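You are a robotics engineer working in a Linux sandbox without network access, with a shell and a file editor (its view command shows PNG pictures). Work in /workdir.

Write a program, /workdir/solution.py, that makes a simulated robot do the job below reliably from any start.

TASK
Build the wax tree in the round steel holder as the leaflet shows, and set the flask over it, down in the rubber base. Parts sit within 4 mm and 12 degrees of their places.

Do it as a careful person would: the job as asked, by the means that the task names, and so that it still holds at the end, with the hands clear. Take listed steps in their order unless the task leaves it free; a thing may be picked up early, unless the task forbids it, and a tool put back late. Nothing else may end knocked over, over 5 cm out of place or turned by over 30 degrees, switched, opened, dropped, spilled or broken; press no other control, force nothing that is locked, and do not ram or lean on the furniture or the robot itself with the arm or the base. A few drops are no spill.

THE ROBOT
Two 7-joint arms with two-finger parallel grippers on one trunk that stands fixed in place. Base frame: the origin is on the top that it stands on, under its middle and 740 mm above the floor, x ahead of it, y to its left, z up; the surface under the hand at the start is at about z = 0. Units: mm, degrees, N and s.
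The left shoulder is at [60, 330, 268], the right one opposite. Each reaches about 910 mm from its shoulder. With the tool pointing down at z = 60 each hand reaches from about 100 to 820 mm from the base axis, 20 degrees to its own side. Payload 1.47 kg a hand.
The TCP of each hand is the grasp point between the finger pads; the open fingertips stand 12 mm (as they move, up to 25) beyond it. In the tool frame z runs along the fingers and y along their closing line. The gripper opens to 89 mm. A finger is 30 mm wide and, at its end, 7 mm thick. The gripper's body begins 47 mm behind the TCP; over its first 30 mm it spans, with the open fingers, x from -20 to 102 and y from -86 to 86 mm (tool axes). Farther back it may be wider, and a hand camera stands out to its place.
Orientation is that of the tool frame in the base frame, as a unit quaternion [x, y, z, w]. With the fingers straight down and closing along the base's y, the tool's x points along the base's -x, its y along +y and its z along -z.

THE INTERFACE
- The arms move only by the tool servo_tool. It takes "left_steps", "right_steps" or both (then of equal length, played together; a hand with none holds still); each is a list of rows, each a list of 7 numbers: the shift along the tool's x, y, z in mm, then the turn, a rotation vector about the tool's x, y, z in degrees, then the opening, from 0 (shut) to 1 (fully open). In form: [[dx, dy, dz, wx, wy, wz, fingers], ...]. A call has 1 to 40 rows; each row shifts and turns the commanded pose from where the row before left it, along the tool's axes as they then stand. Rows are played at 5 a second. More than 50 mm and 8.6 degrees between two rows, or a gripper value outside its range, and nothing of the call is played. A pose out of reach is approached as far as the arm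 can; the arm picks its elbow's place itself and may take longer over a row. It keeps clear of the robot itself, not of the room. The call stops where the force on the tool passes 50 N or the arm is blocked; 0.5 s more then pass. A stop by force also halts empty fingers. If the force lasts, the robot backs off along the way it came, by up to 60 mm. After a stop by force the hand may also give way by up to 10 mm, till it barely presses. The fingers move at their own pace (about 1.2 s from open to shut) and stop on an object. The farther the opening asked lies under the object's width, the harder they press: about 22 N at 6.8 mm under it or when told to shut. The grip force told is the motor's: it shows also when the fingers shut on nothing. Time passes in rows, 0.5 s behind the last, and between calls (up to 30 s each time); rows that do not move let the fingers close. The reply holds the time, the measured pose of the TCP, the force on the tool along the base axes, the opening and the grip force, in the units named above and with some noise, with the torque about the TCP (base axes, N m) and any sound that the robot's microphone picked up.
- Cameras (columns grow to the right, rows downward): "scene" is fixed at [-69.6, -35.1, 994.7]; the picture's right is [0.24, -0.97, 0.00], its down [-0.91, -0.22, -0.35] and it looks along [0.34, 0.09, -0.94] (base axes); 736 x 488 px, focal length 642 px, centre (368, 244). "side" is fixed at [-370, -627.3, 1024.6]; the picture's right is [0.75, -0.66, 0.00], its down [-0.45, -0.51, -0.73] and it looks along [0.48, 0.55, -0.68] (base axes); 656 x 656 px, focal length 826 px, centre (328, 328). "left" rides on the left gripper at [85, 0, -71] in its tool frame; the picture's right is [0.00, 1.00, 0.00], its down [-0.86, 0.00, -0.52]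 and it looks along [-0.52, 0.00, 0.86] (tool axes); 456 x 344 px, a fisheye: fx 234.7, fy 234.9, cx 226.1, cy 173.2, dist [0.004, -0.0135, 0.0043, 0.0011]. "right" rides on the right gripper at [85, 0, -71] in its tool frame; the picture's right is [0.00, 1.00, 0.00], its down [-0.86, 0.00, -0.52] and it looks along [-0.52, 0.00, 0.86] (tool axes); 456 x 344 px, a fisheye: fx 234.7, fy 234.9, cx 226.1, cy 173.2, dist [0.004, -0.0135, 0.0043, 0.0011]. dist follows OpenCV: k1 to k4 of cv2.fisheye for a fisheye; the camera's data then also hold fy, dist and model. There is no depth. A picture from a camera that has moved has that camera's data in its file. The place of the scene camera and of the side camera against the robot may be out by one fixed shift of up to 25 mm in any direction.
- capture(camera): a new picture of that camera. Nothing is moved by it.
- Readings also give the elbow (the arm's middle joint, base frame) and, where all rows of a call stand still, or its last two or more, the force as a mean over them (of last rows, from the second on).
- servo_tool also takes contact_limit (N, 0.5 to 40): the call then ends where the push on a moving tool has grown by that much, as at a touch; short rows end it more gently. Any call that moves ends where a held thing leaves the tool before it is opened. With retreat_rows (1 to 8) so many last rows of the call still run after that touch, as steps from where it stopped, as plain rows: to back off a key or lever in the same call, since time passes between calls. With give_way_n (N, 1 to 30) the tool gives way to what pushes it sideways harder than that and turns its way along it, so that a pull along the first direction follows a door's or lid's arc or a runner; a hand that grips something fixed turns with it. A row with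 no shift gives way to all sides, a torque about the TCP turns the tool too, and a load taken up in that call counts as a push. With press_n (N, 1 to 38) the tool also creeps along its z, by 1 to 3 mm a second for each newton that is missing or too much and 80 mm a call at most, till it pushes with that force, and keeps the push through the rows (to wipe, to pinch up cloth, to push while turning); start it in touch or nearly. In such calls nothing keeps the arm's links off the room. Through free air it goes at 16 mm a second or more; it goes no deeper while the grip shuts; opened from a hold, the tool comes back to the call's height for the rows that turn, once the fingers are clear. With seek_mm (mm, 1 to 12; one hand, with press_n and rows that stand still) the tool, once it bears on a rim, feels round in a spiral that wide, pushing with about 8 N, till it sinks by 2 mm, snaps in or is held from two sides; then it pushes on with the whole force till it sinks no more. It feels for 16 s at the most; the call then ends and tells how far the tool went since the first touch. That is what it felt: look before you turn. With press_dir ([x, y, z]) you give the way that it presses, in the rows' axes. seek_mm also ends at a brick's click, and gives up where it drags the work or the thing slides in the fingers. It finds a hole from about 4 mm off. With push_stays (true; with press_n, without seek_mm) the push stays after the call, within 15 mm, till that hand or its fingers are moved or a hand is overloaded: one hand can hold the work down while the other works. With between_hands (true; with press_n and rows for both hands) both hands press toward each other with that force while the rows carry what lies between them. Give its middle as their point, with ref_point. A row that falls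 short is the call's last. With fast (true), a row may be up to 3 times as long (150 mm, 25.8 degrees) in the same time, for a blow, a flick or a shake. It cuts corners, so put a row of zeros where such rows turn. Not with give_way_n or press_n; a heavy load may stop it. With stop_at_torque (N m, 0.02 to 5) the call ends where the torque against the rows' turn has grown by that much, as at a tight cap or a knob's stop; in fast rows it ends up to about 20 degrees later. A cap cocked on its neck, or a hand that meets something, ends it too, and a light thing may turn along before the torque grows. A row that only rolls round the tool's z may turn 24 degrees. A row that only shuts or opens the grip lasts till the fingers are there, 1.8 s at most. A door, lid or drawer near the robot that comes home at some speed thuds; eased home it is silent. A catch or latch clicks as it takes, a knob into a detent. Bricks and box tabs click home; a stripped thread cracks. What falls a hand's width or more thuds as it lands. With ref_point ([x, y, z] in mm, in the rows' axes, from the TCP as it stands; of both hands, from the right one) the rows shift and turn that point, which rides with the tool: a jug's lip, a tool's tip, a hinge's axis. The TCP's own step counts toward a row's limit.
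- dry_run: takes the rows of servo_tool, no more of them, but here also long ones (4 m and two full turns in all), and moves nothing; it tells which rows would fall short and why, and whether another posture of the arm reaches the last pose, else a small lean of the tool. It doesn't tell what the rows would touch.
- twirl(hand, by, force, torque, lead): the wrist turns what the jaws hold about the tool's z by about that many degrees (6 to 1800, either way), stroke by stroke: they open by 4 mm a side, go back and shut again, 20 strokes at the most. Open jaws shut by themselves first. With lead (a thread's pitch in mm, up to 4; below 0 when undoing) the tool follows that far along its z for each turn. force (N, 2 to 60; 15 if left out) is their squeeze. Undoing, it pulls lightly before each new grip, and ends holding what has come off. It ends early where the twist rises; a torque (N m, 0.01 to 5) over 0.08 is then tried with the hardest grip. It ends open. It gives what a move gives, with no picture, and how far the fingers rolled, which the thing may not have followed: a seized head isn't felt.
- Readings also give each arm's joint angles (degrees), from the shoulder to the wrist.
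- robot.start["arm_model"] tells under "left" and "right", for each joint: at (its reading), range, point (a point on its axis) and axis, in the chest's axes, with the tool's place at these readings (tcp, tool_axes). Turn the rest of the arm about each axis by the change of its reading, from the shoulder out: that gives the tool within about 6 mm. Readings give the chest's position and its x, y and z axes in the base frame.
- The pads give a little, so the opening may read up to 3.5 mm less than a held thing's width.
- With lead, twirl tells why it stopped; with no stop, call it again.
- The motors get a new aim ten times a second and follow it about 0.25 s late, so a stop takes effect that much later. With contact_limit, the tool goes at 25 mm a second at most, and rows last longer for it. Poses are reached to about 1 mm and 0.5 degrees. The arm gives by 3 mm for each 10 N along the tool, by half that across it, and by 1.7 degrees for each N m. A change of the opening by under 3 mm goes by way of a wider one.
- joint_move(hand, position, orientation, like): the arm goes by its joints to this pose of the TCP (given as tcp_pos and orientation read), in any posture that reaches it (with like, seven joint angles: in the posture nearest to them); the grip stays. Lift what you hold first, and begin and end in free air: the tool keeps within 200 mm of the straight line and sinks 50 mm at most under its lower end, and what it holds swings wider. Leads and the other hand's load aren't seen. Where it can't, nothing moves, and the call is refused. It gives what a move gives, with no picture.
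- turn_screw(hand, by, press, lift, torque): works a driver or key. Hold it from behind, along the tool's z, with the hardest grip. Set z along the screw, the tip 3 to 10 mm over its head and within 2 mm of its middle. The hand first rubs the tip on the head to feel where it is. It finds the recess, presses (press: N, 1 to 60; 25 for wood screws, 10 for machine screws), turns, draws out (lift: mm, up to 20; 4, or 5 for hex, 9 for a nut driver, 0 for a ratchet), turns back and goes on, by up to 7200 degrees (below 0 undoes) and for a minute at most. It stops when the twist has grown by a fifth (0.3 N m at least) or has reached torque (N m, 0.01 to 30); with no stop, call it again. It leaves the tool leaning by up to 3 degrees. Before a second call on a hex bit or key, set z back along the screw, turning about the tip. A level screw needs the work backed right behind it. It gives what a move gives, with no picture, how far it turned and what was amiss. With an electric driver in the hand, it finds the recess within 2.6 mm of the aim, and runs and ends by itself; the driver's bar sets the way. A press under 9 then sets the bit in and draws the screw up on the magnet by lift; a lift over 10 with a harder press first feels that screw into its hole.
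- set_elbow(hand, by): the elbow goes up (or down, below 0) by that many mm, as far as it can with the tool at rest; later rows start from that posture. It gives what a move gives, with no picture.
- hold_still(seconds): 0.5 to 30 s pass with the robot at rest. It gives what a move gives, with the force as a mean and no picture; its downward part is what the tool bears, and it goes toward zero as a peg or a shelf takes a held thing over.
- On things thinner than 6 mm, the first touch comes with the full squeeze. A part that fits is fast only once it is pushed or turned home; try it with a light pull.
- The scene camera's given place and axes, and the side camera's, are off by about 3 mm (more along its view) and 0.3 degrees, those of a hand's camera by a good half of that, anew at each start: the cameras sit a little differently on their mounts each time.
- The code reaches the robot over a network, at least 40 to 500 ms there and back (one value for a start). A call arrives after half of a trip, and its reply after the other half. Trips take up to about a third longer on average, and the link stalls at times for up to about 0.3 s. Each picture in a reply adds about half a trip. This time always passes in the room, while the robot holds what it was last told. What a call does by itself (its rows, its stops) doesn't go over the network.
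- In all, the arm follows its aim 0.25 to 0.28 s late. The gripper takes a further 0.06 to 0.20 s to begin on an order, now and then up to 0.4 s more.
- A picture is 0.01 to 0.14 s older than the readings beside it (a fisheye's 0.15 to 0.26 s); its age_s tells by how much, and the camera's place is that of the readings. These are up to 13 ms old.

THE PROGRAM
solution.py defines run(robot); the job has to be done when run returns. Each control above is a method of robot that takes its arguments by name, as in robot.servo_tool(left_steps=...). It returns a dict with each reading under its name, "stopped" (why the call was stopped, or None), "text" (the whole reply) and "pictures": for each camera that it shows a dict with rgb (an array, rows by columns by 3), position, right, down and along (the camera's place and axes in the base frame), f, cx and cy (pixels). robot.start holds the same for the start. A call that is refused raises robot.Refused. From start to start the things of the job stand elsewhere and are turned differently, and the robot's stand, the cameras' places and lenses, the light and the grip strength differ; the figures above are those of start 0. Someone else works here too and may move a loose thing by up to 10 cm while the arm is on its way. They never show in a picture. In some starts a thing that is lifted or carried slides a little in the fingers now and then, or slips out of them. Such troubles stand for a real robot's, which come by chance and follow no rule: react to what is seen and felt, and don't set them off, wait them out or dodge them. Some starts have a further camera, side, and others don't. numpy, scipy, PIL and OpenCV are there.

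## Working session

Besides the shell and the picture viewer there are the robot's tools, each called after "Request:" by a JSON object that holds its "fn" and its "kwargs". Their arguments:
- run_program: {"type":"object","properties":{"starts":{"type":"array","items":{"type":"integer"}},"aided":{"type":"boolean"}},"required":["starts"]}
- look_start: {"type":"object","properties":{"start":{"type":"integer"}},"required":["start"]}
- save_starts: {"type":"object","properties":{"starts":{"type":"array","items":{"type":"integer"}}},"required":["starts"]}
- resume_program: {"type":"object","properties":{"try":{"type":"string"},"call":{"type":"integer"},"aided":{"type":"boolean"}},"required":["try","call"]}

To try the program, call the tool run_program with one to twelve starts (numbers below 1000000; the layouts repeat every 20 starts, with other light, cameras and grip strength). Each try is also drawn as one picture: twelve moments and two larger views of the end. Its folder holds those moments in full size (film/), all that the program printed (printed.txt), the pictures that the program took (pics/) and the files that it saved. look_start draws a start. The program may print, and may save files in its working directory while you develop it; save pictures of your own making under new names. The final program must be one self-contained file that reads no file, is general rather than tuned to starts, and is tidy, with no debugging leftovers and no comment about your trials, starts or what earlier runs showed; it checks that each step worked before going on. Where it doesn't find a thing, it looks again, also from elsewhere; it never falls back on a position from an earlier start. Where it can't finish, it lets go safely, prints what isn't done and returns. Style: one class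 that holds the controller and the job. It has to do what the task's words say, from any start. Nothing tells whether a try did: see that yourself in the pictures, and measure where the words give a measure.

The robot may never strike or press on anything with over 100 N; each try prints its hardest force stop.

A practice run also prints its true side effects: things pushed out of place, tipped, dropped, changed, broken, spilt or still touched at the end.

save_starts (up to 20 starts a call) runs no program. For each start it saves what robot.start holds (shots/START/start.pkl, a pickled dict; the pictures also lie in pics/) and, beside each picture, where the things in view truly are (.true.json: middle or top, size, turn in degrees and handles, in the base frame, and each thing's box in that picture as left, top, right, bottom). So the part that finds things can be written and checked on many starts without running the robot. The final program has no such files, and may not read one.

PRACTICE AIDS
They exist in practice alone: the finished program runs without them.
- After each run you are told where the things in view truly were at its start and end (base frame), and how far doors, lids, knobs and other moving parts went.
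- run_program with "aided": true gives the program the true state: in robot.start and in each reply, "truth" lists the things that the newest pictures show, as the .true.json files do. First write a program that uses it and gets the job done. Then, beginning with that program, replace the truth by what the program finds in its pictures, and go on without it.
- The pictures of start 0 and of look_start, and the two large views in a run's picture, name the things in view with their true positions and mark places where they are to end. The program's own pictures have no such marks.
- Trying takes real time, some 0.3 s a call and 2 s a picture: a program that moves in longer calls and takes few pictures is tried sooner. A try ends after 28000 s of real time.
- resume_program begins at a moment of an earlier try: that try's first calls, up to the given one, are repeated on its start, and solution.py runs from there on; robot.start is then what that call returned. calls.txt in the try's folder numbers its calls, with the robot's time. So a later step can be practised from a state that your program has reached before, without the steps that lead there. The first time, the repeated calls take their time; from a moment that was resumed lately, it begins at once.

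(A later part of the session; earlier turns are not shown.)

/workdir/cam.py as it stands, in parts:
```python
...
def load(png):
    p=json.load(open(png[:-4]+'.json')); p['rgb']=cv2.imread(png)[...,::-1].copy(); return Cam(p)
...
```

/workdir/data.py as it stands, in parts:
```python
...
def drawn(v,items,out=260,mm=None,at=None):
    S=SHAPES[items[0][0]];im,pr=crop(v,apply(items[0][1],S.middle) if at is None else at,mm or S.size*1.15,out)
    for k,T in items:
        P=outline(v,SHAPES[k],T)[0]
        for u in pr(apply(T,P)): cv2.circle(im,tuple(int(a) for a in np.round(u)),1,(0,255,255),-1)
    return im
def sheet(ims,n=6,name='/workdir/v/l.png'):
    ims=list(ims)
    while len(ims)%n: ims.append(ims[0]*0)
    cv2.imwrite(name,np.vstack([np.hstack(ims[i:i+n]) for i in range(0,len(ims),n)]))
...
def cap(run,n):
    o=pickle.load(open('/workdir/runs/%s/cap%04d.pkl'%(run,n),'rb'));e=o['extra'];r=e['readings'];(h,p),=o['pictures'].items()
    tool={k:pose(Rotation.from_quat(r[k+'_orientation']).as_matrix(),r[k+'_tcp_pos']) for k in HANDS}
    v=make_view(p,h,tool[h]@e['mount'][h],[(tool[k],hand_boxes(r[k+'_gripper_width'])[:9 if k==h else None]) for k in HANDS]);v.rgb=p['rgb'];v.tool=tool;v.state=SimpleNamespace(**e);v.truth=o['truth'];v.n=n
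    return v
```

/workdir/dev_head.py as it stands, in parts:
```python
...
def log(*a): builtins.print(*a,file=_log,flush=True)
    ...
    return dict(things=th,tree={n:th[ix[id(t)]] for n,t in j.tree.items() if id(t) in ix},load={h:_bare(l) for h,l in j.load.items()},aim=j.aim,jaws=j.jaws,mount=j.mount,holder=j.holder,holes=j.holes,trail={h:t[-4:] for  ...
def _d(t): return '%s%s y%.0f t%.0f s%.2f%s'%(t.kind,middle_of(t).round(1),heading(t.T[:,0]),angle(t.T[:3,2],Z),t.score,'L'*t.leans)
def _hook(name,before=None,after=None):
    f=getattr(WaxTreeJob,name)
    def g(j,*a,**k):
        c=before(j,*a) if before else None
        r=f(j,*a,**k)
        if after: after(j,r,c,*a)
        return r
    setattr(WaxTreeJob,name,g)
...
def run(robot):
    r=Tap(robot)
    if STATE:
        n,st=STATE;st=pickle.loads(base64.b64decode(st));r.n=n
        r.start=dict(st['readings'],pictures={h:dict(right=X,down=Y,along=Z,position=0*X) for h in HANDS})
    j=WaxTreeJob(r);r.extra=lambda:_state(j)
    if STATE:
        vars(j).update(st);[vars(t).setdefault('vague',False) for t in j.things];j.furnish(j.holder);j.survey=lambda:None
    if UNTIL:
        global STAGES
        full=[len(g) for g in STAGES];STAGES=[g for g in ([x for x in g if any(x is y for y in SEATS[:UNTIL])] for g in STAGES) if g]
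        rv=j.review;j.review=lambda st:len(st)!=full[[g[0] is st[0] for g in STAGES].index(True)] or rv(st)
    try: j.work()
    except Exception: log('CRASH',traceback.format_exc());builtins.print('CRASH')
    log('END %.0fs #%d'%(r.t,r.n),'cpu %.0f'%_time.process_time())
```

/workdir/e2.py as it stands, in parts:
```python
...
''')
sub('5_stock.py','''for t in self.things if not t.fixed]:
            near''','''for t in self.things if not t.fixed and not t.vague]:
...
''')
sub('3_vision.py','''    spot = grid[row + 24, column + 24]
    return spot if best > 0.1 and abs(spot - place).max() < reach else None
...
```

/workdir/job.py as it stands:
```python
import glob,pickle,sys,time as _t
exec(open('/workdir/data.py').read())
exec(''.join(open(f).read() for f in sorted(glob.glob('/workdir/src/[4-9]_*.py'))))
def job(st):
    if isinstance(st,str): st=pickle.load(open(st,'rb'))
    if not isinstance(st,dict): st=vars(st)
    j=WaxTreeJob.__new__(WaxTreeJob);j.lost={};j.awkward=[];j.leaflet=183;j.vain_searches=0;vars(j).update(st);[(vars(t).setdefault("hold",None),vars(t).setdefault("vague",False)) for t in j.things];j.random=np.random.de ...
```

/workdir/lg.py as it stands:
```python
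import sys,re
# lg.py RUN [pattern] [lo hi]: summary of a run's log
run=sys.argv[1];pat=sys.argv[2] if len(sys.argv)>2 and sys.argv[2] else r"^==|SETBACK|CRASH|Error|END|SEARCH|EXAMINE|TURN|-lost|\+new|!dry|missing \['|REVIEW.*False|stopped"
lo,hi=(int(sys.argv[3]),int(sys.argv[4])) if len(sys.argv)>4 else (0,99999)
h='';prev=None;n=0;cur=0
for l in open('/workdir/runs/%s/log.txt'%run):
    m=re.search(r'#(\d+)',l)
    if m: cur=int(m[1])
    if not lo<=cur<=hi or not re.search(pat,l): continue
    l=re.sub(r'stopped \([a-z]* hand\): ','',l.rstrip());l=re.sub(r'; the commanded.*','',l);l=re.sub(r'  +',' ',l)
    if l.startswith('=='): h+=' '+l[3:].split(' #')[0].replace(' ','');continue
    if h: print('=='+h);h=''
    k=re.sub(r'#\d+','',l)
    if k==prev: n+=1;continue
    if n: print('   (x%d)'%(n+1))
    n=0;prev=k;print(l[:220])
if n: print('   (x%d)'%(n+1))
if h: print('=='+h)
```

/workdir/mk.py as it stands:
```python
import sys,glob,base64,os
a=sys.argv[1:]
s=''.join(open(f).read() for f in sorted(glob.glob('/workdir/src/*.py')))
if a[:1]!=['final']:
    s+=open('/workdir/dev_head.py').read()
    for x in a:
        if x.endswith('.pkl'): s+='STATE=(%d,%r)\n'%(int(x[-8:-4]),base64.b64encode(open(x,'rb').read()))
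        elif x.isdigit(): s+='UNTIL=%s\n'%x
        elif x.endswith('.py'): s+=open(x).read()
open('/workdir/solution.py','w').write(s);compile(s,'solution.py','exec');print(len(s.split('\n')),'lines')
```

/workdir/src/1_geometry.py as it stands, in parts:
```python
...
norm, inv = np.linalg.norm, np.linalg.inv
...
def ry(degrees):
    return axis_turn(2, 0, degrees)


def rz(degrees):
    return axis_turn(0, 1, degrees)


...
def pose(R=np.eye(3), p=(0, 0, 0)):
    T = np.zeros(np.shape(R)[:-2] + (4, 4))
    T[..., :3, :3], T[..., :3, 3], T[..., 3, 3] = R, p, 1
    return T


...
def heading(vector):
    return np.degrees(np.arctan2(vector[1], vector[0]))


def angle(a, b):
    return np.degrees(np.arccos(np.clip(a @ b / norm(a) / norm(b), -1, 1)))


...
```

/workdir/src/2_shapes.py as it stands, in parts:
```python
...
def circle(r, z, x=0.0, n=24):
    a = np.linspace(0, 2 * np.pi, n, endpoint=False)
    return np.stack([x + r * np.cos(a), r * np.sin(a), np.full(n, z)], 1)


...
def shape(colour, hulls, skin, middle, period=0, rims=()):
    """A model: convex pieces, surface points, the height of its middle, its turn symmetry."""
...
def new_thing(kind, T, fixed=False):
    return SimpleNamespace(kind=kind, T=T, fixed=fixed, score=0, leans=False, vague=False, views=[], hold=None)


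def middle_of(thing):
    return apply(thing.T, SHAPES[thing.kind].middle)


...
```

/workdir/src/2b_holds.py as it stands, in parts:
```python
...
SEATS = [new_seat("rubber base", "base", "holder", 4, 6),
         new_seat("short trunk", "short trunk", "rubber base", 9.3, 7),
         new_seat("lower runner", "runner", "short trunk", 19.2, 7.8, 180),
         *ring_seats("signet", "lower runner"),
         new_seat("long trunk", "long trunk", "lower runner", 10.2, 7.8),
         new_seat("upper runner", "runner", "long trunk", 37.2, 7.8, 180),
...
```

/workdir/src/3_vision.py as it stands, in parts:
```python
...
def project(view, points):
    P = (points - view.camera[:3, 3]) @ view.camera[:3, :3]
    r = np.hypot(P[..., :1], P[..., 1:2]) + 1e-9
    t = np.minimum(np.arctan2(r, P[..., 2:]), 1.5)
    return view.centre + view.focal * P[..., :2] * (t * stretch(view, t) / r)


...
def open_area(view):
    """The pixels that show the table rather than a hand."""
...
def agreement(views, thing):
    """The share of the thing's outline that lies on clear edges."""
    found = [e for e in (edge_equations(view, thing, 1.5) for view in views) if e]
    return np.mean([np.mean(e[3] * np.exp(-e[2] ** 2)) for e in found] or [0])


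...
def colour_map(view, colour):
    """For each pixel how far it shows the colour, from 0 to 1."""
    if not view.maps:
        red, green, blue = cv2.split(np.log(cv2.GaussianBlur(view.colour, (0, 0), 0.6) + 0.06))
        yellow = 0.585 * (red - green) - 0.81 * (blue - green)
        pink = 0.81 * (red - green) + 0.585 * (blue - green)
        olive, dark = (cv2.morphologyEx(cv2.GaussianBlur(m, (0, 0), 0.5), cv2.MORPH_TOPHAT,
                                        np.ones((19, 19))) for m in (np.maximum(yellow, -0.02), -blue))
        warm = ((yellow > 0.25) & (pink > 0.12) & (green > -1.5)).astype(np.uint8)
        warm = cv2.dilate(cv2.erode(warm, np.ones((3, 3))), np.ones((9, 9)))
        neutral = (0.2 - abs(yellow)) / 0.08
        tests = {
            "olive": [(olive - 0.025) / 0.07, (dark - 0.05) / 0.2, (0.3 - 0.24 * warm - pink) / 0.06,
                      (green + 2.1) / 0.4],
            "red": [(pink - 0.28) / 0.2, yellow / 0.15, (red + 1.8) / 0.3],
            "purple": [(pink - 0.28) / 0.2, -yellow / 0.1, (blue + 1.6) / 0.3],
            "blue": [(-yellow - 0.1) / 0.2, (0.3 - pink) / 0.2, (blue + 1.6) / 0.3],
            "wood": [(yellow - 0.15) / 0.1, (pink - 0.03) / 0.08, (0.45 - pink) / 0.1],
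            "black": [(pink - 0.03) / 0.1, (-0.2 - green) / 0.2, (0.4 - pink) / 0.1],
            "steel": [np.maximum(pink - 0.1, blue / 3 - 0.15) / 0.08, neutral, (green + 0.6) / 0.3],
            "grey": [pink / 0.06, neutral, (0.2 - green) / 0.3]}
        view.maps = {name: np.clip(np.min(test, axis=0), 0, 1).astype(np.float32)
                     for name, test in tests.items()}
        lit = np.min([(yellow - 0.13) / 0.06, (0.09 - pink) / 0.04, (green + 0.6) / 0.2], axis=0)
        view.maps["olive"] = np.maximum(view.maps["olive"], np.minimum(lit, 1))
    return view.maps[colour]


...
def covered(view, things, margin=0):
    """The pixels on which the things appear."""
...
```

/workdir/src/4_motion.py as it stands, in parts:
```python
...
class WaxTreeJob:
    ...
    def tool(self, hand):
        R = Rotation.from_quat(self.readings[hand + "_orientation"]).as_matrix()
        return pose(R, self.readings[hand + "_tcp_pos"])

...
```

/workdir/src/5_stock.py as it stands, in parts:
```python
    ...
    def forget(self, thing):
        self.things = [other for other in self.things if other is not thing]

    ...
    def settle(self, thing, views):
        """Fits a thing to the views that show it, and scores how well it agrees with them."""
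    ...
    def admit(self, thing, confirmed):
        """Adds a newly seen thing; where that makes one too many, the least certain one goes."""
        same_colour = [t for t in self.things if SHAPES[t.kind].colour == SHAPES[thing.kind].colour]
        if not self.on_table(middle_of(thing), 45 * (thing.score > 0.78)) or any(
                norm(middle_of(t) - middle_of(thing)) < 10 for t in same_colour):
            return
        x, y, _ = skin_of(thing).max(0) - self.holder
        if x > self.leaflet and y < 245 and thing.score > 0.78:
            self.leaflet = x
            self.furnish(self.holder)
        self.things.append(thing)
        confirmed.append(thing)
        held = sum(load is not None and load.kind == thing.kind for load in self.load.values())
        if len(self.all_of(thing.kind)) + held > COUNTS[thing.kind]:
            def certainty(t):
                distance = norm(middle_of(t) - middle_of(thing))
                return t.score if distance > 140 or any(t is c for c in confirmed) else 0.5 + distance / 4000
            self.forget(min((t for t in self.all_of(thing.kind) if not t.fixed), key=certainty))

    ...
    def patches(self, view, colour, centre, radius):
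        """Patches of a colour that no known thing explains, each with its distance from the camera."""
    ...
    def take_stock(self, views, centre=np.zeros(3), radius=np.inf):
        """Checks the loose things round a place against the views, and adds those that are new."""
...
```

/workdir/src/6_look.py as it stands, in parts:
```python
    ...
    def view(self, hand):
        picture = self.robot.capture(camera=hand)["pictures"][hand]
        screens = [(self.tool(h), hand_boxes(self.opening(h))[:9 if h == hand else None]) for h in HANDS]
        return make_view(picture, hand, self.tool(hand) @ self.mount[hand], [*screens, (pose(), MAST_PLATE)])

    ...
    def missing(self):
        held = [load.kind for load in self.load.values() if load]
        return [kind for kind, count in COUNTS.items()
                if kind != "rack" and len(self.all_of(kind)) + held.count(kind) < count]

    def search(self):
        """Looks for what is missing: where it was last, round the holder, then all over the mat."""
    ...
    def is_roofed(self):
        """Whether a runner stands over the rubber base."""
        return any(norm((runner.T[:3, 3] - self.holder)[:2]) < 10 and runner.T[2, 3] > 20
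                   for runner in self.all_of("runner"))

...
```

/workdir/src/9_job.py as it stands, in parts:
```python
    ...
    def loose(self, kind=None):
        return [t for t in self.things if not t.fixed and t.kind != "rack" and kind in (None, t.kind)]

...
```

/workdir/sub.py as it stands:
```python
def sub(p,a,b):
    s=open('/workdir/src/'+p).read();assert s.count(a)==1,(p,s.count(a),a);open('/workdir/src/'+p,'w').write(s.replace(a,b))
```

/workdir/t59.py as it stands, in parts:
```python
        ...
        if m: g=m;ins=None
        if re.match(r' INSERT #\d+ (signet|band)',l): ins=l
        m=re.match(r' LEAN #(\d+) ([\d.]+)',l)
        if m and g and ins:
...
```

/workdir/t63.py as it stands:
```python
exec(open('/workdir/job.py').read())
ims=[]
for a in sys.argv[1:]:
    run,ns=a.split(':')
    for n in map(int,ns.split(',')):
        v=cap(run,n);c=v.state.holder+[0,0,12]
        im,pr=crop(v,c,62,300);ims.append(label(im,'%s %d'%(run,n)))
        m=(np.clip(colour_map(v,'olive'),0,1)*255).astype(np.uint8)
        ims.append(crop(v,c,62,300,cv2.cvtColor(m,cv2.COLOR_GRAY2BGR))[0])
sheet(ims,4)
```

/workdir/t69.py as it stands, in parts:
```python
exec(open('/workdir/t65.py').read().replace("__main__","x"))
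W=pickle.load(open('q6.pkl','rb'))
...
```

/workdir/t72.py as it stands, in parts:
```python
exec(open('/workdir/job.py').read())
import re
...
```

```bash
cd /workdir && cat > t73.py <<'E'
exec(open('/workdir/job.py').read())
def _d(t): return '%s%s y%.0f t%.0f s%.2f%s'%(t.kind,middle_of(t).round(1),heading(t.T[:,0]),angle(t.T[:3,2],Z),t.score,'L'*t.leans)
ims=[]
def test(run,caps,place,radius,kind='signet'):
    V=[cap(run,c) for c in caps];j=job(V[-1].state);place=np.array(place,float)
    for t in j.loose(kind):
        if norm(middle_of(t)-place)<20: j.forget(t)
    j.lost[kind]=place;known=list(j.things);t=_t.process_time();j.take_stock(V,place,radius)
    new=[t for t in j.things if all(t is not k for k in known)]
    print(run,caps,[_d(t)+' a%.2f'%agreement(V,t) for t in new],'missing',j.missing(),'%.1fs'%(_t.process_time()-t),j.leaflet)
    for t in new: ims.extend(drawn(v,[(t.kind,t.T)],200,30) for v in (V*2)[:3])
    return j,V
if __name__=='__main__':
  test('027_start18',[539,545],(100,88,10),60)
  test('027_start18',[566,570],(288,80,4),60)
  test('027_start18',[620,623,636],(158,171,34),60)
  test('027_start19',[984,990,995],(434,-15,4),250)
  j,V=test('027_start19',[298,301,304],(260,47,0),250)
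  j,V=test('027_start19',[304,307,310],(260,47,0),250)
  print([list(j.patches(v,'olive',j.holder,50)) for v in V])
  sheet(ims,6)
E
OMP_NUM_THREADS=1 python t73.py
```

```text
027_start18 [539, 545] ['signet[100.6  88.7   9.2] y-97 t104 s0.81L a0.44'] missing [] 3.6s 183
027_start18 [566, 570] ['signet[289.1  80.    4.2] y-57 t85 s0.90 a0.48'] missing [] 0.3s 183
027_start18 [620, 623, 636] ['signet[157.6 171.3  26.8] y-97 t180 s0.73L a0.82'] missing [] 5.3s 183
027_start19 [984, 990, 995] ['signet[432.8  -7.2   4.2] y-170 t85 s0.95 a0.41', 'signet[263.3  70.   16.3] y54 t82 s0.66L a0.26'] missing [] 3.5s 207.27769077072273
027_start19 [298, 301, 304] ['signet[261.9  67.9  18.9] y107 t72 s0.67L a0.21'] missing [] 5.2s 183
027_start19 [304, 307, 310] ['signet[261.9  67.9  18.9] y107 t72 s0.67L a0.21'] missing [] 7.6s 183
[[], [], []]
```

View /workdir/v/l.png

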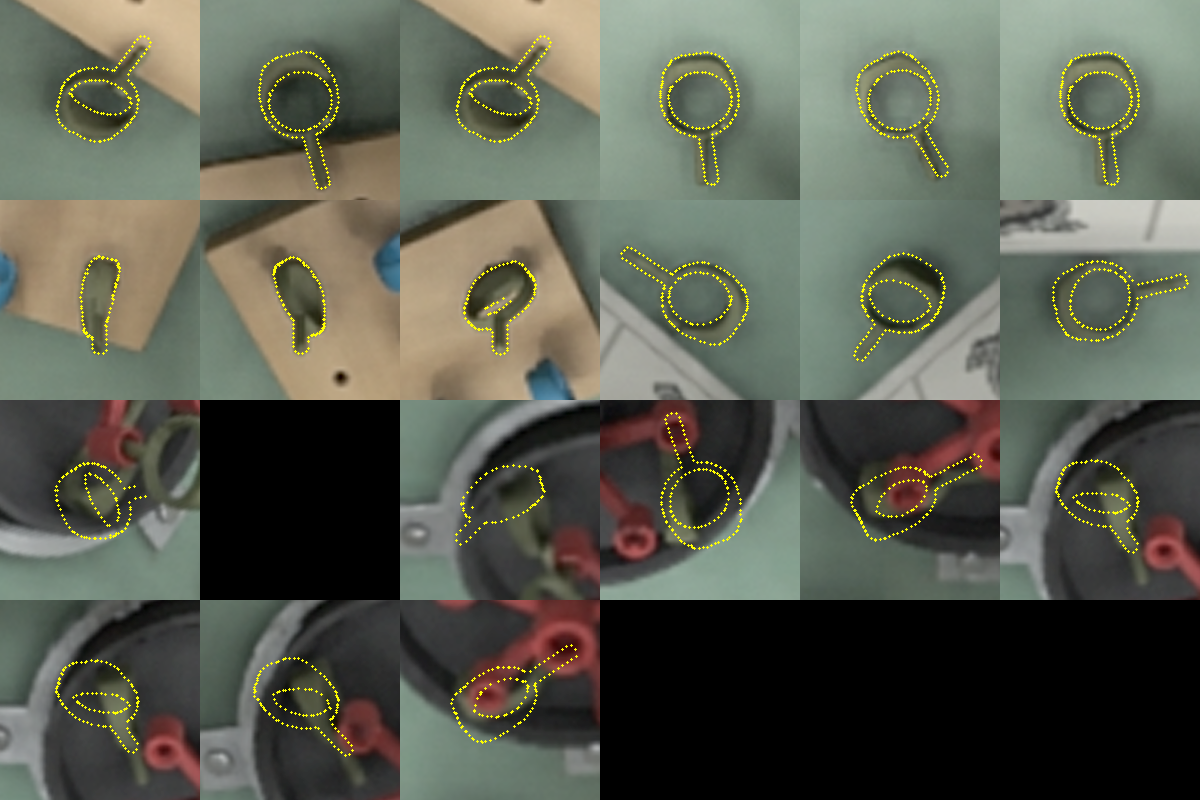

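```bash
cd /workdir && cat > t74.py <<'E'
exec(open('/workdir/job.py').read())
import re
def feats(v):
    red, green, blue = cv2.split(np.log(cv2.GaussianBlur(v.colour, (0, 0), 0.6) + 0.06))
    return 0.585 * (red - green) - 0.81 * (blue - green),0.81 * (red - green) + 0.585 * (blue - green),green
def P(v,m): return ' '.join('%s'%np.percentile(f[m],[5,50,95]) for f in feats(v)) if m.sum() else ''
for f in sorted(glob.glob('runs/023*/log.txt')+glob.glob('runs/027*/log.txt')):
    run=f[5:-8];L=open(f).read();m=re.search('REVIEW',L)
    if not m: continue
    n=[int(c) for c in re.findall(r'#(\d+) capture',L[:m.start()])][-1];v=cap(run,n);th=v.state.things
    sg=covered(v,[t for t in th if t.kind=='signet']);sg=cv2.erode(sg.astype(np.uint8),np.ones((4,4)))>0
    base=covered(v,[t for t in th if t.kind=='base'])&~covered(v,[t for t in th if t.kind not in('base','holder')],5)&open_area(v)
    print(run[4:],'sig',P(v,sg&~covered(v,[t for t in th if t.kind=='runner'])),'| base',P(v,base),'map %.2f'%colour_map(v,'olive')[sg].mean())
v=cap('027_start19',307);T=pose(rz(12)@ry(-93)@rz(0),[0,0,0])
m=np.zeros(v.colour.shape[:2],np.uint8);cv2.circle(m,tuple(project(v,np.array([261,64,28.])).astype(int).tolist()),3,1,-1);print(P(v,m>0))
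E
OMP_NUM_THREADS=1 python t74.py
```

```text
start11 sig [0.12 0.22 0.27] [-0.08  0.01  0.04] [-1.24 -0.54 -0.1 ] | base [-0.02 -0.    0.03] [0.12 0.2  0.23] [-1.8  -0.96 -0.25] map 0.78
start15 sig [0.12 0.22 0.28] [-0.09  0.    0.05] [-1.2  -0.46 -0.05] | base [-0.02  0.    0.02] [0.14 0.2  0.23] [-1.68 -0.94 -0.27] map 0.78
start16 sig [0.02 0.21 0.24] [-0.06  0.02  0.1 ] [-1.44 -0.67 -0.18] | base [-0.05 -0.01  0.  ] [0.15 0.2  0.23] [-1.83 -1.06 -0.6 ] map 0.63
start4 sig [0.08 0.22 0.26] [-0.03  0.02  0.05] [-1.2  -0.28 -0.11] | base [-0.01  0.01  0.03] [0.16 0.21 0.24] [-1.6  -0.93 -0.33] map 0.81
start5 sig [0.09 0.22 0.26] [-0.07  0.02  0.09] [-1.25 -0.31 -0.13] | base [-0.02 -0.    0.02] [0.14 0.21 0.24] [-1.61 -0.98 -0.64] map 0.82
start1 sig [0.12 0.21 0.26] [-0.04  0.02  0.07] [-1.11 -0.31 -0.06] | base [-0.02  0.    0.04] [0.18 0.22 0.25] [-1.51 -0.87 -0.2 ] map 0.85
start13 sig [0.11 0.22 0.28] [-0.11 -0.    0.04] [-1.56 -0.77 -0.27] | base [-0.02  0.01  0.04] [0.14 0.2  0.23] [-1.8  -1.05 -0.25] map 0.73
start14 sig [0.07 0.22 0.27] [-0.04  0.02  0.12] [-1.23 -0.57 -0.18] | base [-0.01  0.01  0.03] [0.15 0.21 0.24] [-1.84 -1.18 -0.6 ] map 0.55
start17 sig [0.06 0.21 0.25] [-0.06  0.01  0.05] [-1.22 -0.35 -0.05] | base [-0.01  0.    0.02] [0.17 0.21 0.23] [-1.51 -0.88 -0.56] map 0.85
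start3 sig [0.11 0.23 0.31] [-0.06  0.02  0.06] [-1.2  -0.27 -0.01] | base [-0.02  0.    0.05] [0.15 0.22 0.25] [-1.55 -0.87 -0.47] map 0.89
[0.07 0.19 0.23] [0.02 0.04 0.14] [-1.42 -0.68 -0.51]
```

```bash
cd /workdir && cat > e3.py <<'E'
from sub import sub
sub('3_vision.py','''        lit = np.min([(yellow - 0.13) / 0.06, (0.09 - pink) / 0.04, (green + 0.6) / 0.2], axis=0)
        view.maps["olive"] = np.maximum(view.maps["olive"], np.minimum(lit, 1))
''','''        rubber = ((abs(yellow) < 0.07) & (pink > 0.13) & (green < -0.6) & (green > -1.6)).astype(np.uint8)
        rubber = cv2.dilate(cv2.erode(rubber, np.ones((5, 5))), np.ones((25, 25))) * (1 - warm)
        lit = np.min([(yellow - 0.13) / 0.06, (0.09 - pink) / 0.04, (green + 0.6) / 0.2], axis=0)
        on_rubber = rubber * np.minimum((yellow - 0.07) / 0.08, (0.14 - pink) / 0.06)
        view.maps["olive"] = np.max([view.maps["olive"], lit, on_rubber], axis=0).clip(0, 1).astype(np.float32)
''')
sub('5_stock.py','''        self.things.append(thing)
        confirmed.append(thing)
''','''        thing.vague = thing.score < 0.8 and self.is_roofed() and norm((middle_of(thing) - self.holder)[:2]) < 52
        self.things.append(thing)
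        confirmed.append(thing)
''')
E
python e3.py;  OMP_NUM_THREADS=1 python t73.py | cut -c1-200; cp v/l.png v/a.png; python t63.py 027_start19:298,301,304,307,310,998; python -c "
import cv2,numpy as np
cv2.imwrite('v/l.png',np.vstack([cv2.imread('v/a.png')[400:],cv2.imread('v/l.png')]))"
```

```text
027_start18 [539, 545] ['signet[100.6  88.7   9.2] y-97 t104 s0.81L a0.44'] missing [] 3.4s 183
027_start18 [566, 570] ['signet[289.1  80.    4.2] y-57 t85 s0.90 a0.48'] missing [] 0.3s 183
027_start18 [620, 623, 636] ['signet[157.6 171.3  26.8] y-97 t180 s0.73L a0.82'] missing [] 5.0s 183
027_start19 [984, 990, 995] ['signet[432.8  -7.2   4.2] y-170 t85 s0.95 a0.41', 'signet[263.6  69.   15.2] y41 t59 s0.74L a0.36'] missing [] 3.7s 207.27769077072273
027_start19 [298, 301, 304] ['signet[254.5  69.5   8.8] y121 t88 s0.56L a0.17'] missing [] 5.9s 183
027_start19 [304, 307, 310] ['signet[254.5  69.5   8.8] y121 t88 s0.56L a0.24'] missing [] 4.8s 183
[[], [], []]
```

View /workdir/v/l.png

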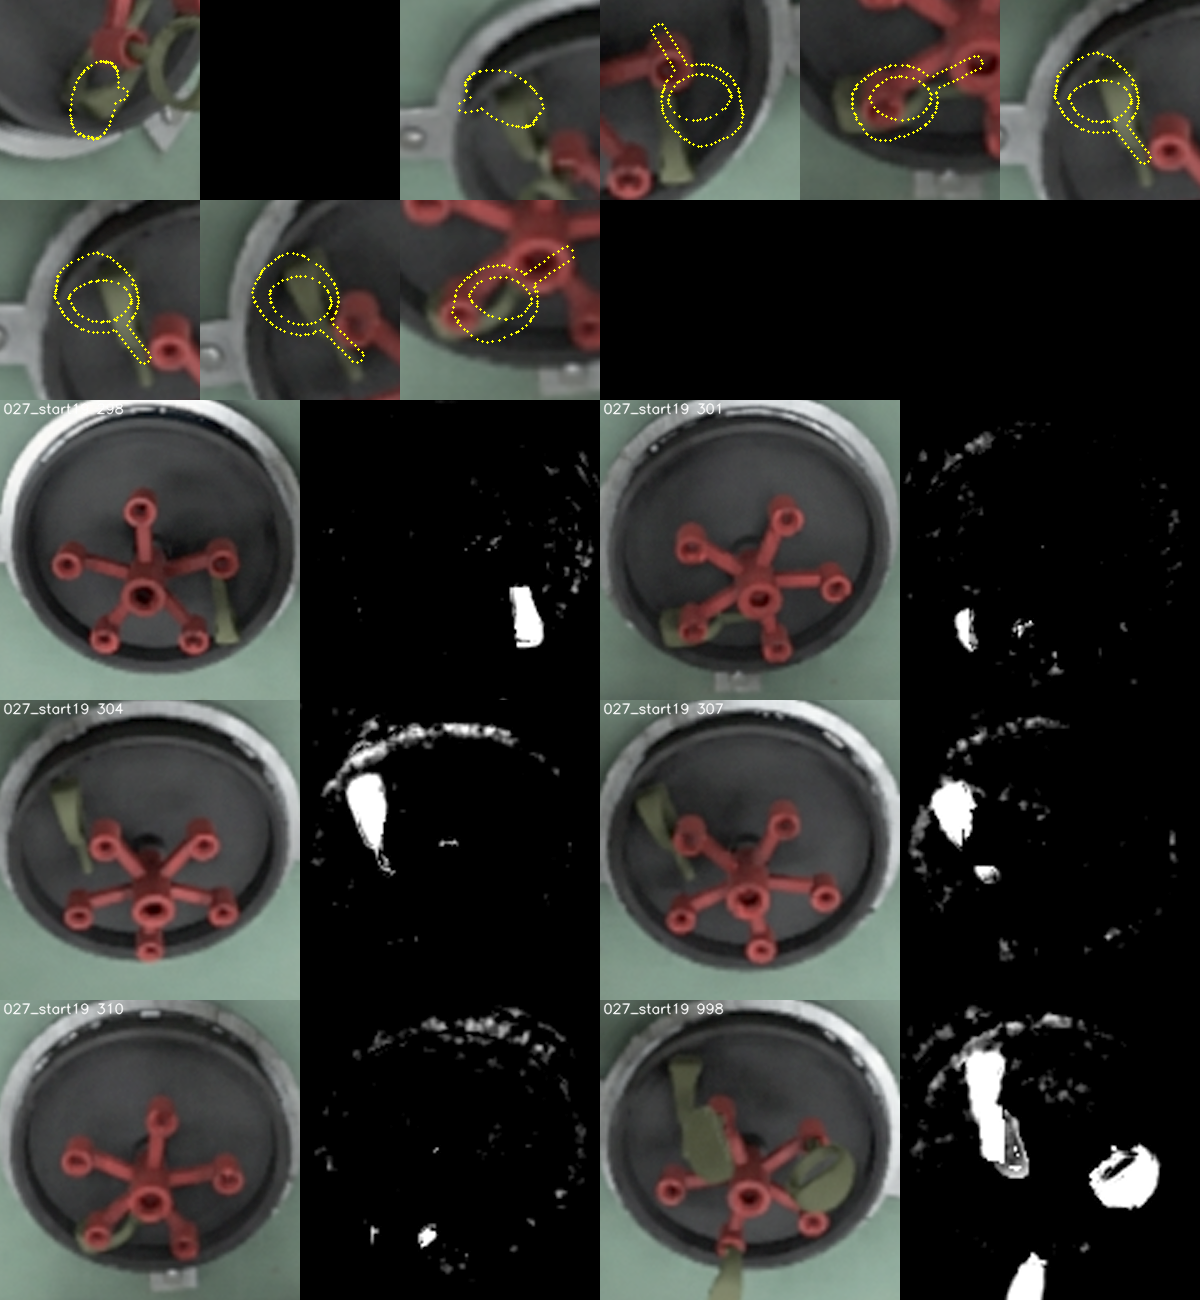

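```bash
cd /workdir && cat > t75.py <<'E'
exec(open('/workdir/job.py').read())
import re
S=[];P=[]
for f in sorted(glob.glob('runs/023*/log.txt')+glob.glob('runs/027*/log.txt')):
    run=f[5:-8];L=open(f).read()
    if run in('027_start19','027_start18'): L=L[:60000]
    for m in re.finditer(r'\n got w .*? signet',L):
        n=int(re.findall(r'#(\d+) capture',L[:m.start()])[-1]);v=cap(run,n);j=job(v.state)
        t=min(j.loose('signet'),key=lambda t:norm(middle_of(t)-v.tool[v.hand][:3,3]));j.settle(t,[v]);S.append((t.T[2,2]>.7,t.score))
    for m in re.finditer(r'\n INSERT #\d+ (signet|band)',L):
        n=int(re.findall(r'#(\d+) capture',L[m.start():m.start()+600])[0]);v=cap(run,n);j=job(v.state);j.sought=lambda c:['signet']
        for h,l in j.load.items():
            if l: j.things.append(new_thing(l.kind,v.tool[h]@l.T))
        p=list(j.patches(v,'olive',j.holder,66));P.append(len(p))
S=np.array(S)
for u in (0,1): print(u,np.percentile(S[S[:,0]==u,1],[0,2,5,25,50]))
print('false patches',np.bincount(P))
E
OMP_NUM_THREADS=1 python t75.py > o1.txt &
sleep 3; cd /workdir; cat > e4.py <<'E'
from sub import sub
sub('3_vision.py','np.ones((25, 25))) * (1 - warm)','np.ones((35, 35))) > 0')
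sub('3_vision.py','''        on_rubber = rubber * np.minimum((yellow - 0.07) / 0.08, (0.14 - pink) / 0.06)
        view.maps["olive"] = np.max([view.maps["olive"], lit, on_rubber], axis=0).clip(0, 1).astype(np.float32)
''','''        by_hue = np.minimum((yellow - 0.06) / 0.08, (0.14 - 0.06 * warm * (green > -0.5) - pink) / 0.06)
        view.maps["olive"] = np.where(rubber, by_hue, np.maximum(view.maps["olive"], lit)).clip(0, 1).astype(np.float32)
''')
E
python e4.py; OMP_NUM_THREADS=1 python t75.py > o2.txt; wait; cat o1.txt o2.txt
```

```text
0 [0.62 0.78 0.85 0.92 0.94]
1 [0.55 0.58 0.63 0.83 0.88]
false patches [103  25   5   3   1]
0 [0.62 0.78 0.85 0.92 0.94]
1 [0.55 0.58 0.63 0.83 0.88]
false patches [131   6]
```

```bash
cd /workdir && cat > st.py <<'E'
import sys,pickle
exec(open('/workdir/data.py').read())
run,n=sys.argv[1],int(sys.argv[2]);pickle.dump(pickle.load(open('runs/%s/cap%04d.pkl'%(run,n),'rb'))['extra'],open('runs/%s/state%04d.pkl'%(run,n),'wb'))
E
sed -i 's/j.survey=lambda:None/j.survey=j.search/' dev_head.py && cat >> dev_head.py <<'E'
_hook('unseat',lambda j:log('UNSEAT #%d'%j.robot.n,[s.name for s in SEATS if s.name in j.tree][-1]))
E
python st.py 027_start19 298 && python mk.py runs/027_start19/state0298.pkl 4
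```

```text
2208 lines
```

Request:
{"fn": "resume_program", "kwargs": {"try": "027_start19", "call": 298, "aided": true}}

```text
start 19: the program ran to its end; ended at 980 s after 282 calls; force stops 0; side effects: none; picture: runs/028_start19/film.png
truly, at the start (base frame, mm): rubber sprue base middle [261.0, -179.0, 10.0], turned -81.0 degrees; short wax trunk middle [92.0, -101.0, 14.0], turned -112.0 degrees; wax runner middle [377.0, 126.0, 9.0], turned -178.0 degrees; green signet pattern middle [80.0, 72.0, 4.0], turned -146.0 degrees; green signet pattern middle [108.0, 243.0, 4.0], turned -177.0 degrees; green signet pattern middle [309.0, 38.0, 9.0], turned -81.0 degrees; green signet pattern middle [323.0, -75.0, 4.0], turned -81.0 degrees; green signet pattern middle [231.0, 366.0, 4.0], turned -143.0 degrees; long wax trunk middle [250.0, 68.0, 27.0], turned -166.0 degrees; wax runner middle [170.0, -53.0, 9.0], turned 65.0 degrees; blue band pattern middle [225.0, 328.0, 25.0], turned -2.0 degrees; blue band pattern middle [223.0, 288.0, 25.0], turned -2.0 degrees; blue band pattern middle [222.0, 248.0, 25.0], turned -2.0 degrees; blue band pattern middle [220.0, 208.0, 25.0], turned -2.0 degrees; blue band pattern middle [219.0, 168.0, 25.0], turned -2.0 degrees; purple heart pattern middle [381.0, 65.0, 18.0], turned -88.0 degrees
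truly, at the end (base frame, mm): rubber sprue base middle [236.0, 30.0, 14.0], turned -77.0 degrees; short wax trunk middle [236.0, 30.0, 26.0], turned -86.0 degrees; wax runner middle [377.0, 126.0, 9.0], turned -178.0 degrees; green signet pattern middle [80.0, 72.0, 4.0], turned -146.0 degrees; green signet pattern middle [108.0, 243.0, 4.0], turned -177.0 degrees; green signet pattern middle [181.0, 248.0, 26.0], turned -92.0 degrees; green signet pattern middle [261.0, 59.0, 13.0], turned 65.0 degrees; green signet pattern middle [268.0, 49.0, 22.0], turned -115.0 degrees; long wax trunk middle [356.0, 0.0, 23.0], turned 179.0 degrees; wax runner middle [248.0, 32.0, 40.0], turned -147.0 degrees; blue band pattern middle [224.0, 327.0, 25.0], turned -2.0 degrees; blue band pattern middle [222.0, 287.0, 25.0], turned -2.0 degrees; blue band pattern middle [221.0, 247.0, 25.0], turned -2.0 degrees; blue band pattern middle [219.0, 207.0, 25.0], turned -2.0 degrees; blue band pattern middle [218.0, 167.0, 25.0], turned -2.0 degrees; purple heart pattern middle [421.0, 68.0, 4.0], turned -3.0 degrees
Stopped: the signet did not go in. Not done: signet 1, signet 2, signet 3, signet 4, signet 5, long trunk, upper runner, band 1, band 2, band 3, band 4, band 5, heart, flask
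```

```bash
cd /workdir && wc src/* && python lg.py 028_start19 | head -150
```

```text
   201   1209   7929 src/1_geometry.py
   150   1007   6930 src/2_shapes.py
   106    817   5728 src/2b_holds.py
   349   2382  18142 src/3_vision.py
   256   1556  13045 src/4_motion.py
   211   1530  12576 src/5_stock.py
   263   1598  13875 src/6_look.py
   176   1396  10750 src/7_plan.py
   251   1270  11941 src/8_handle.py
   149    720   6628 src/9_job.py
  2112  13485 107544 total
SEARCH #298 ['signet']
 -lost #307 heart[382.3 66.9 22. ] y95 t0 s0.60
 +new #307 heart[421.2 72.9 4.1] y174 t95 s0.97
 +new #307 signet[378.8 5.1 4.2] y169 t85 s0.67
EXAMINE #307 signet[378.8 5.1 4.2] y169 t85 s0.67
 +new #316 signet[380.4 4.1 4.2] y168 t85 s0.95
== signet1
SETBACK #398 signet 1 the signet 1 is not in its place
   (x2)
SETBACK #553 signet 1 the signet did not go in
EXAMINE #578 signet[107.2 248.8 4.2] y-172 t85 s0.75
   (x107)
END 980s #580 cpu 168
```

```bash
cd /workdir && cat src/9_job.py
```

```text
    # ------------------------------------------------------------ the job

    def loose(self, kind=None):
        return [t for t in self.things if not t.fixed and t.kind != "rack" and kind in (None, t.kind)]

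    def strays(self, seat):
        """What lies in the holder and has to go first; before the base comes, also what lies against it."""
        return [t for t in self.loose() if t.kind not in ROUND and norm((skin_of(t) - self.holder)[:, :2], axis=1).min()
                < (48 if seat.kind != "base" else 72 if t.T[2, 2] < 0.7 else 62)]

    def unseat(self):
        """Frees the topmost part to be taken off, since something has fallen under the runner."""
        part = self.tree.pop([seat.name for seat in SEATS if seat.name in self.tree][-1])
        part.fixed, part.score = False, 1

    def choose(self, parts, seat):
        """The move that brings one of the parts furthest towards the seat, or None."""
        parts = sorted(parts, key=lambda part: norm(middle_of(part) - self.holder))
        for sets in itertools.zip_longest(*(self.goal_sets(part, seat) for part in parts), fillvalue=[]):
            moves = []
            for part, goals in zip(parts, sets):
                if goals and not any(move.cost < 170 for move in moves):
                    moves += filter(None, [self.plan(part, goals)])
            if moves:
                return min(moves, key=lambda move: move.cost)
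        return None

    def fetch(self, seat):
        """Picks up a part for the seat, or one that first has to be put elsewhere."""
        strays = self.strays(seat)
        parts = strays or self.loose(seat.kind)
        if not parts:
            self.search()
            if not self.loose(seat.kind):
                self.vain_searches += 1
                raise Setback(f"no {seat.kind} is to be seen")
            return
        for part in filter(self.is_unclear, parts):
            return self.examine(part)
        if not self.holes and seat.radius:
            self.find_holes()
        move = self.choose([part for part in parts if not part.vague], seat)
        if move:
            for part in filter(lambda part: part.vague, parts):
                part.views = []
            return self.pick(move)
        if strays and "lower runner" in self.tree:
            return self.unseat()
        part, failed, self.failed = parts[self.random.integers(len(parts))], self.failed, []
        move = part.views and not failed and part.T[2, 2] < 0.7 and self.plan_drag(part)
        if move:
            return self.drag(move)
        self.examine(part)
        raise Setback(f"there is no way to grip the {part.kind}")

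    def advance(self, seat):
        """Takes the next step towards filling a seat; tells whether it is filled."""
        holding = [hand for hand in HANDS if self.load[hand]]
        if holding:
            self.deliver(holding[0], seat)
        elif seat.name not in self.tree:
            self.fetch(seat)
        elif self.is_askew(seat):
            self.square_up(seat)
        else:
            return True
        return False

    def recover(self):
        """After a setback: notes what has slipped out, and looks for it."""
        self.readings = self.robot.hold_still(seconds=0.5)
        for hand, load in self.load.items():
            if load and self.holds(hand):
                load.setbacks += 1
            elif load:
                self.lost[load.kind] = apply(self.tool(hand), middle_of(load)) * [1, 1, 0]
                self.load[hand] = None
                self.rise(hand, np.clip(SHAPES[load.kind].height + 70 - self.tool(hand)[2, 3], 40, 100))
                self.search()

    def fill(self, seat):
        """Works on a seat until it is filled, and first on earlier ones that have become empty."""
        trouble, present = f"the {seat.name} would not stay in place", seat
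        for _ in range(120):
            present = next((s for s in SEATS[:SEATS.index(present)] if s.name not in self.tree), present)
            try:
                if self.advance(present):
                    if present is seat:
                        return
                    present = seat
            except Setback as setback:
                trouble = setback
                self.recover()
            if self.readings["time_s"] > PATIENCE or self.vain_searches > 2:
                break
        raise Setback(trouble)

    def review(self, stage):
        """Checks the top parts of a stage from several sides; tells whether all are as they should be."""
        seats = [seat for seat in stage if seat.radius or seat.kind in ("heart", "flask")]
        views = self.look_round(self.place_of(seats[0]) * Z + self.holder + 20 * Z, 3, 170 + 90 * (len(seats) < 2))
        if not views:
            return True
        self.refit(seats[0].on if seats[0].radius else seats[0].name, *views)
        for seat in [seat for seat in seats if self.confirm(seat, views)]:
            part = self.tree[seat.name]
            if seat.kind == "flask":
                T = best_fit("flask", [part.T, shifted(part.T, 12 * Z)], views, FREE)
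                if T[2, 3] > part.T[2, 3] + 3 or angle(T[:3, 2], Z) > 3:
                    part.T, part.fixed = T, False
                    del self.tree[seat.name]
            else:
                T = best_fit(part.kind, [part.T], views, ROCKING)
                part.T = pose(rz(heading(T[:, 0])), part.T[:3, 3])
        return all(seat.name in self.tree and not self.is_askew(seat) for seat in seats)

    def build(self, stage):
        for checked in (False, False, True):
            for seat in stage:
                self.fill(seat)
            if checked or self.review(stage):
                return

    def empty(self, hand):
        """Puts down what the hand still holds: on a free spot, or else where it is."""
        for _ in range(3):
            with contextlib.suppress(Setback):
                if self.load[hand]:
                    self.deliver(hand, None)
        if self.load[hand]:
            self.slide(hand, shifted(self.aim[hand], -self.foot(hand)[2] * Z), step=10, contact_limit=2)
            self.let_go(hand)

    def work(self):
        try:
            self.survey()
            for stage in STAGES:
                self.build(stage)
        except Setback as setback:
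            print(f"Stopped: {setback}. Not done:", ", ".join(s.name for s in SEATS if s.name not in self.tree))
        for hand in HANDS:
            self.empty(hand)
        for hand in HANDS:
            with contextlib.suppress(Setback):
                self.park(hand)


def run(robot):
    WaxTreeJob(robot).work()
```

```bash
cd /workdir && cat lg.py; ls runs/028_start19 | head -20; grep -v "^ *$" runs/028_start19/printed.txt | cut -c1-220 | head -150
```

```text
import sys,re
# lg.py RUN [pattern] [lo hi]: summary of a run's log
run=sys.argv[1];pat=sys.argv[2] if len(sys.argv)>2 and sys.argv[2] else r"^==|SETBACK|CRASH|Error|END|SEARCH|EXAMINE|TURN|-lost|\+new|!dry|missing \['|REVIEW.*False|stopped"
lo,hi=(int(sys.argv[3]),int(sys.argv[4])) if len(sys.argv)>4 else (0,99999)
h='';prev=None;n=0;cur=0
for l in open('/workdir/runs/%s/log.txt'%run):
    m=re.search(r'#(\d+)',l)
    if m: cur=int(m[1])
    if not lo<=cur<=hi or not re.search(pat,l): continue
    l=re.sub(r'stopped \([a-z]* hand\): ','',l.rstrip());l=re.sub(r'; the commanded.*','',l);l=re.sub(r'  +',' ',l)
    if l.startswith('=='): h+=' '+l[3:].split(' #')[0].replace(' ','');continue
    if h: print('=='+h);h=''
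    k=re.sub(r'#\d+','',l)
    if k==prev: n+=1;continue
    if n: print('   (x%d)'%(n+1))
    n=0;prev=k;print(l[:220])
if n: print('   (x%d)'%(n+1))
if h: print('=='+h)
calls.txt
cap0301.pkl
cap0304.pkl
cap0307.pkl
cap0310.pkl
cap0313.pkl
cap0316.pkl
cap0320.pkl
cap0332.pkl
cap0333.pkl
cap0336.pkl
cap0337.pkl
cap0342.pkl
cap0363.pkl
cap0367.pkl
cap0377.pkl
cap0378.pkl
cap0381.pkl
cap0382.pkl
cap0386.pkl
Stopped: the signet did not go in. Not done: signet 1, signet 2, signet 3, signet 4, signet 5, long trunk, upper runner, band 1, band 2, band 3, band 4, band 5, heart, flask
```

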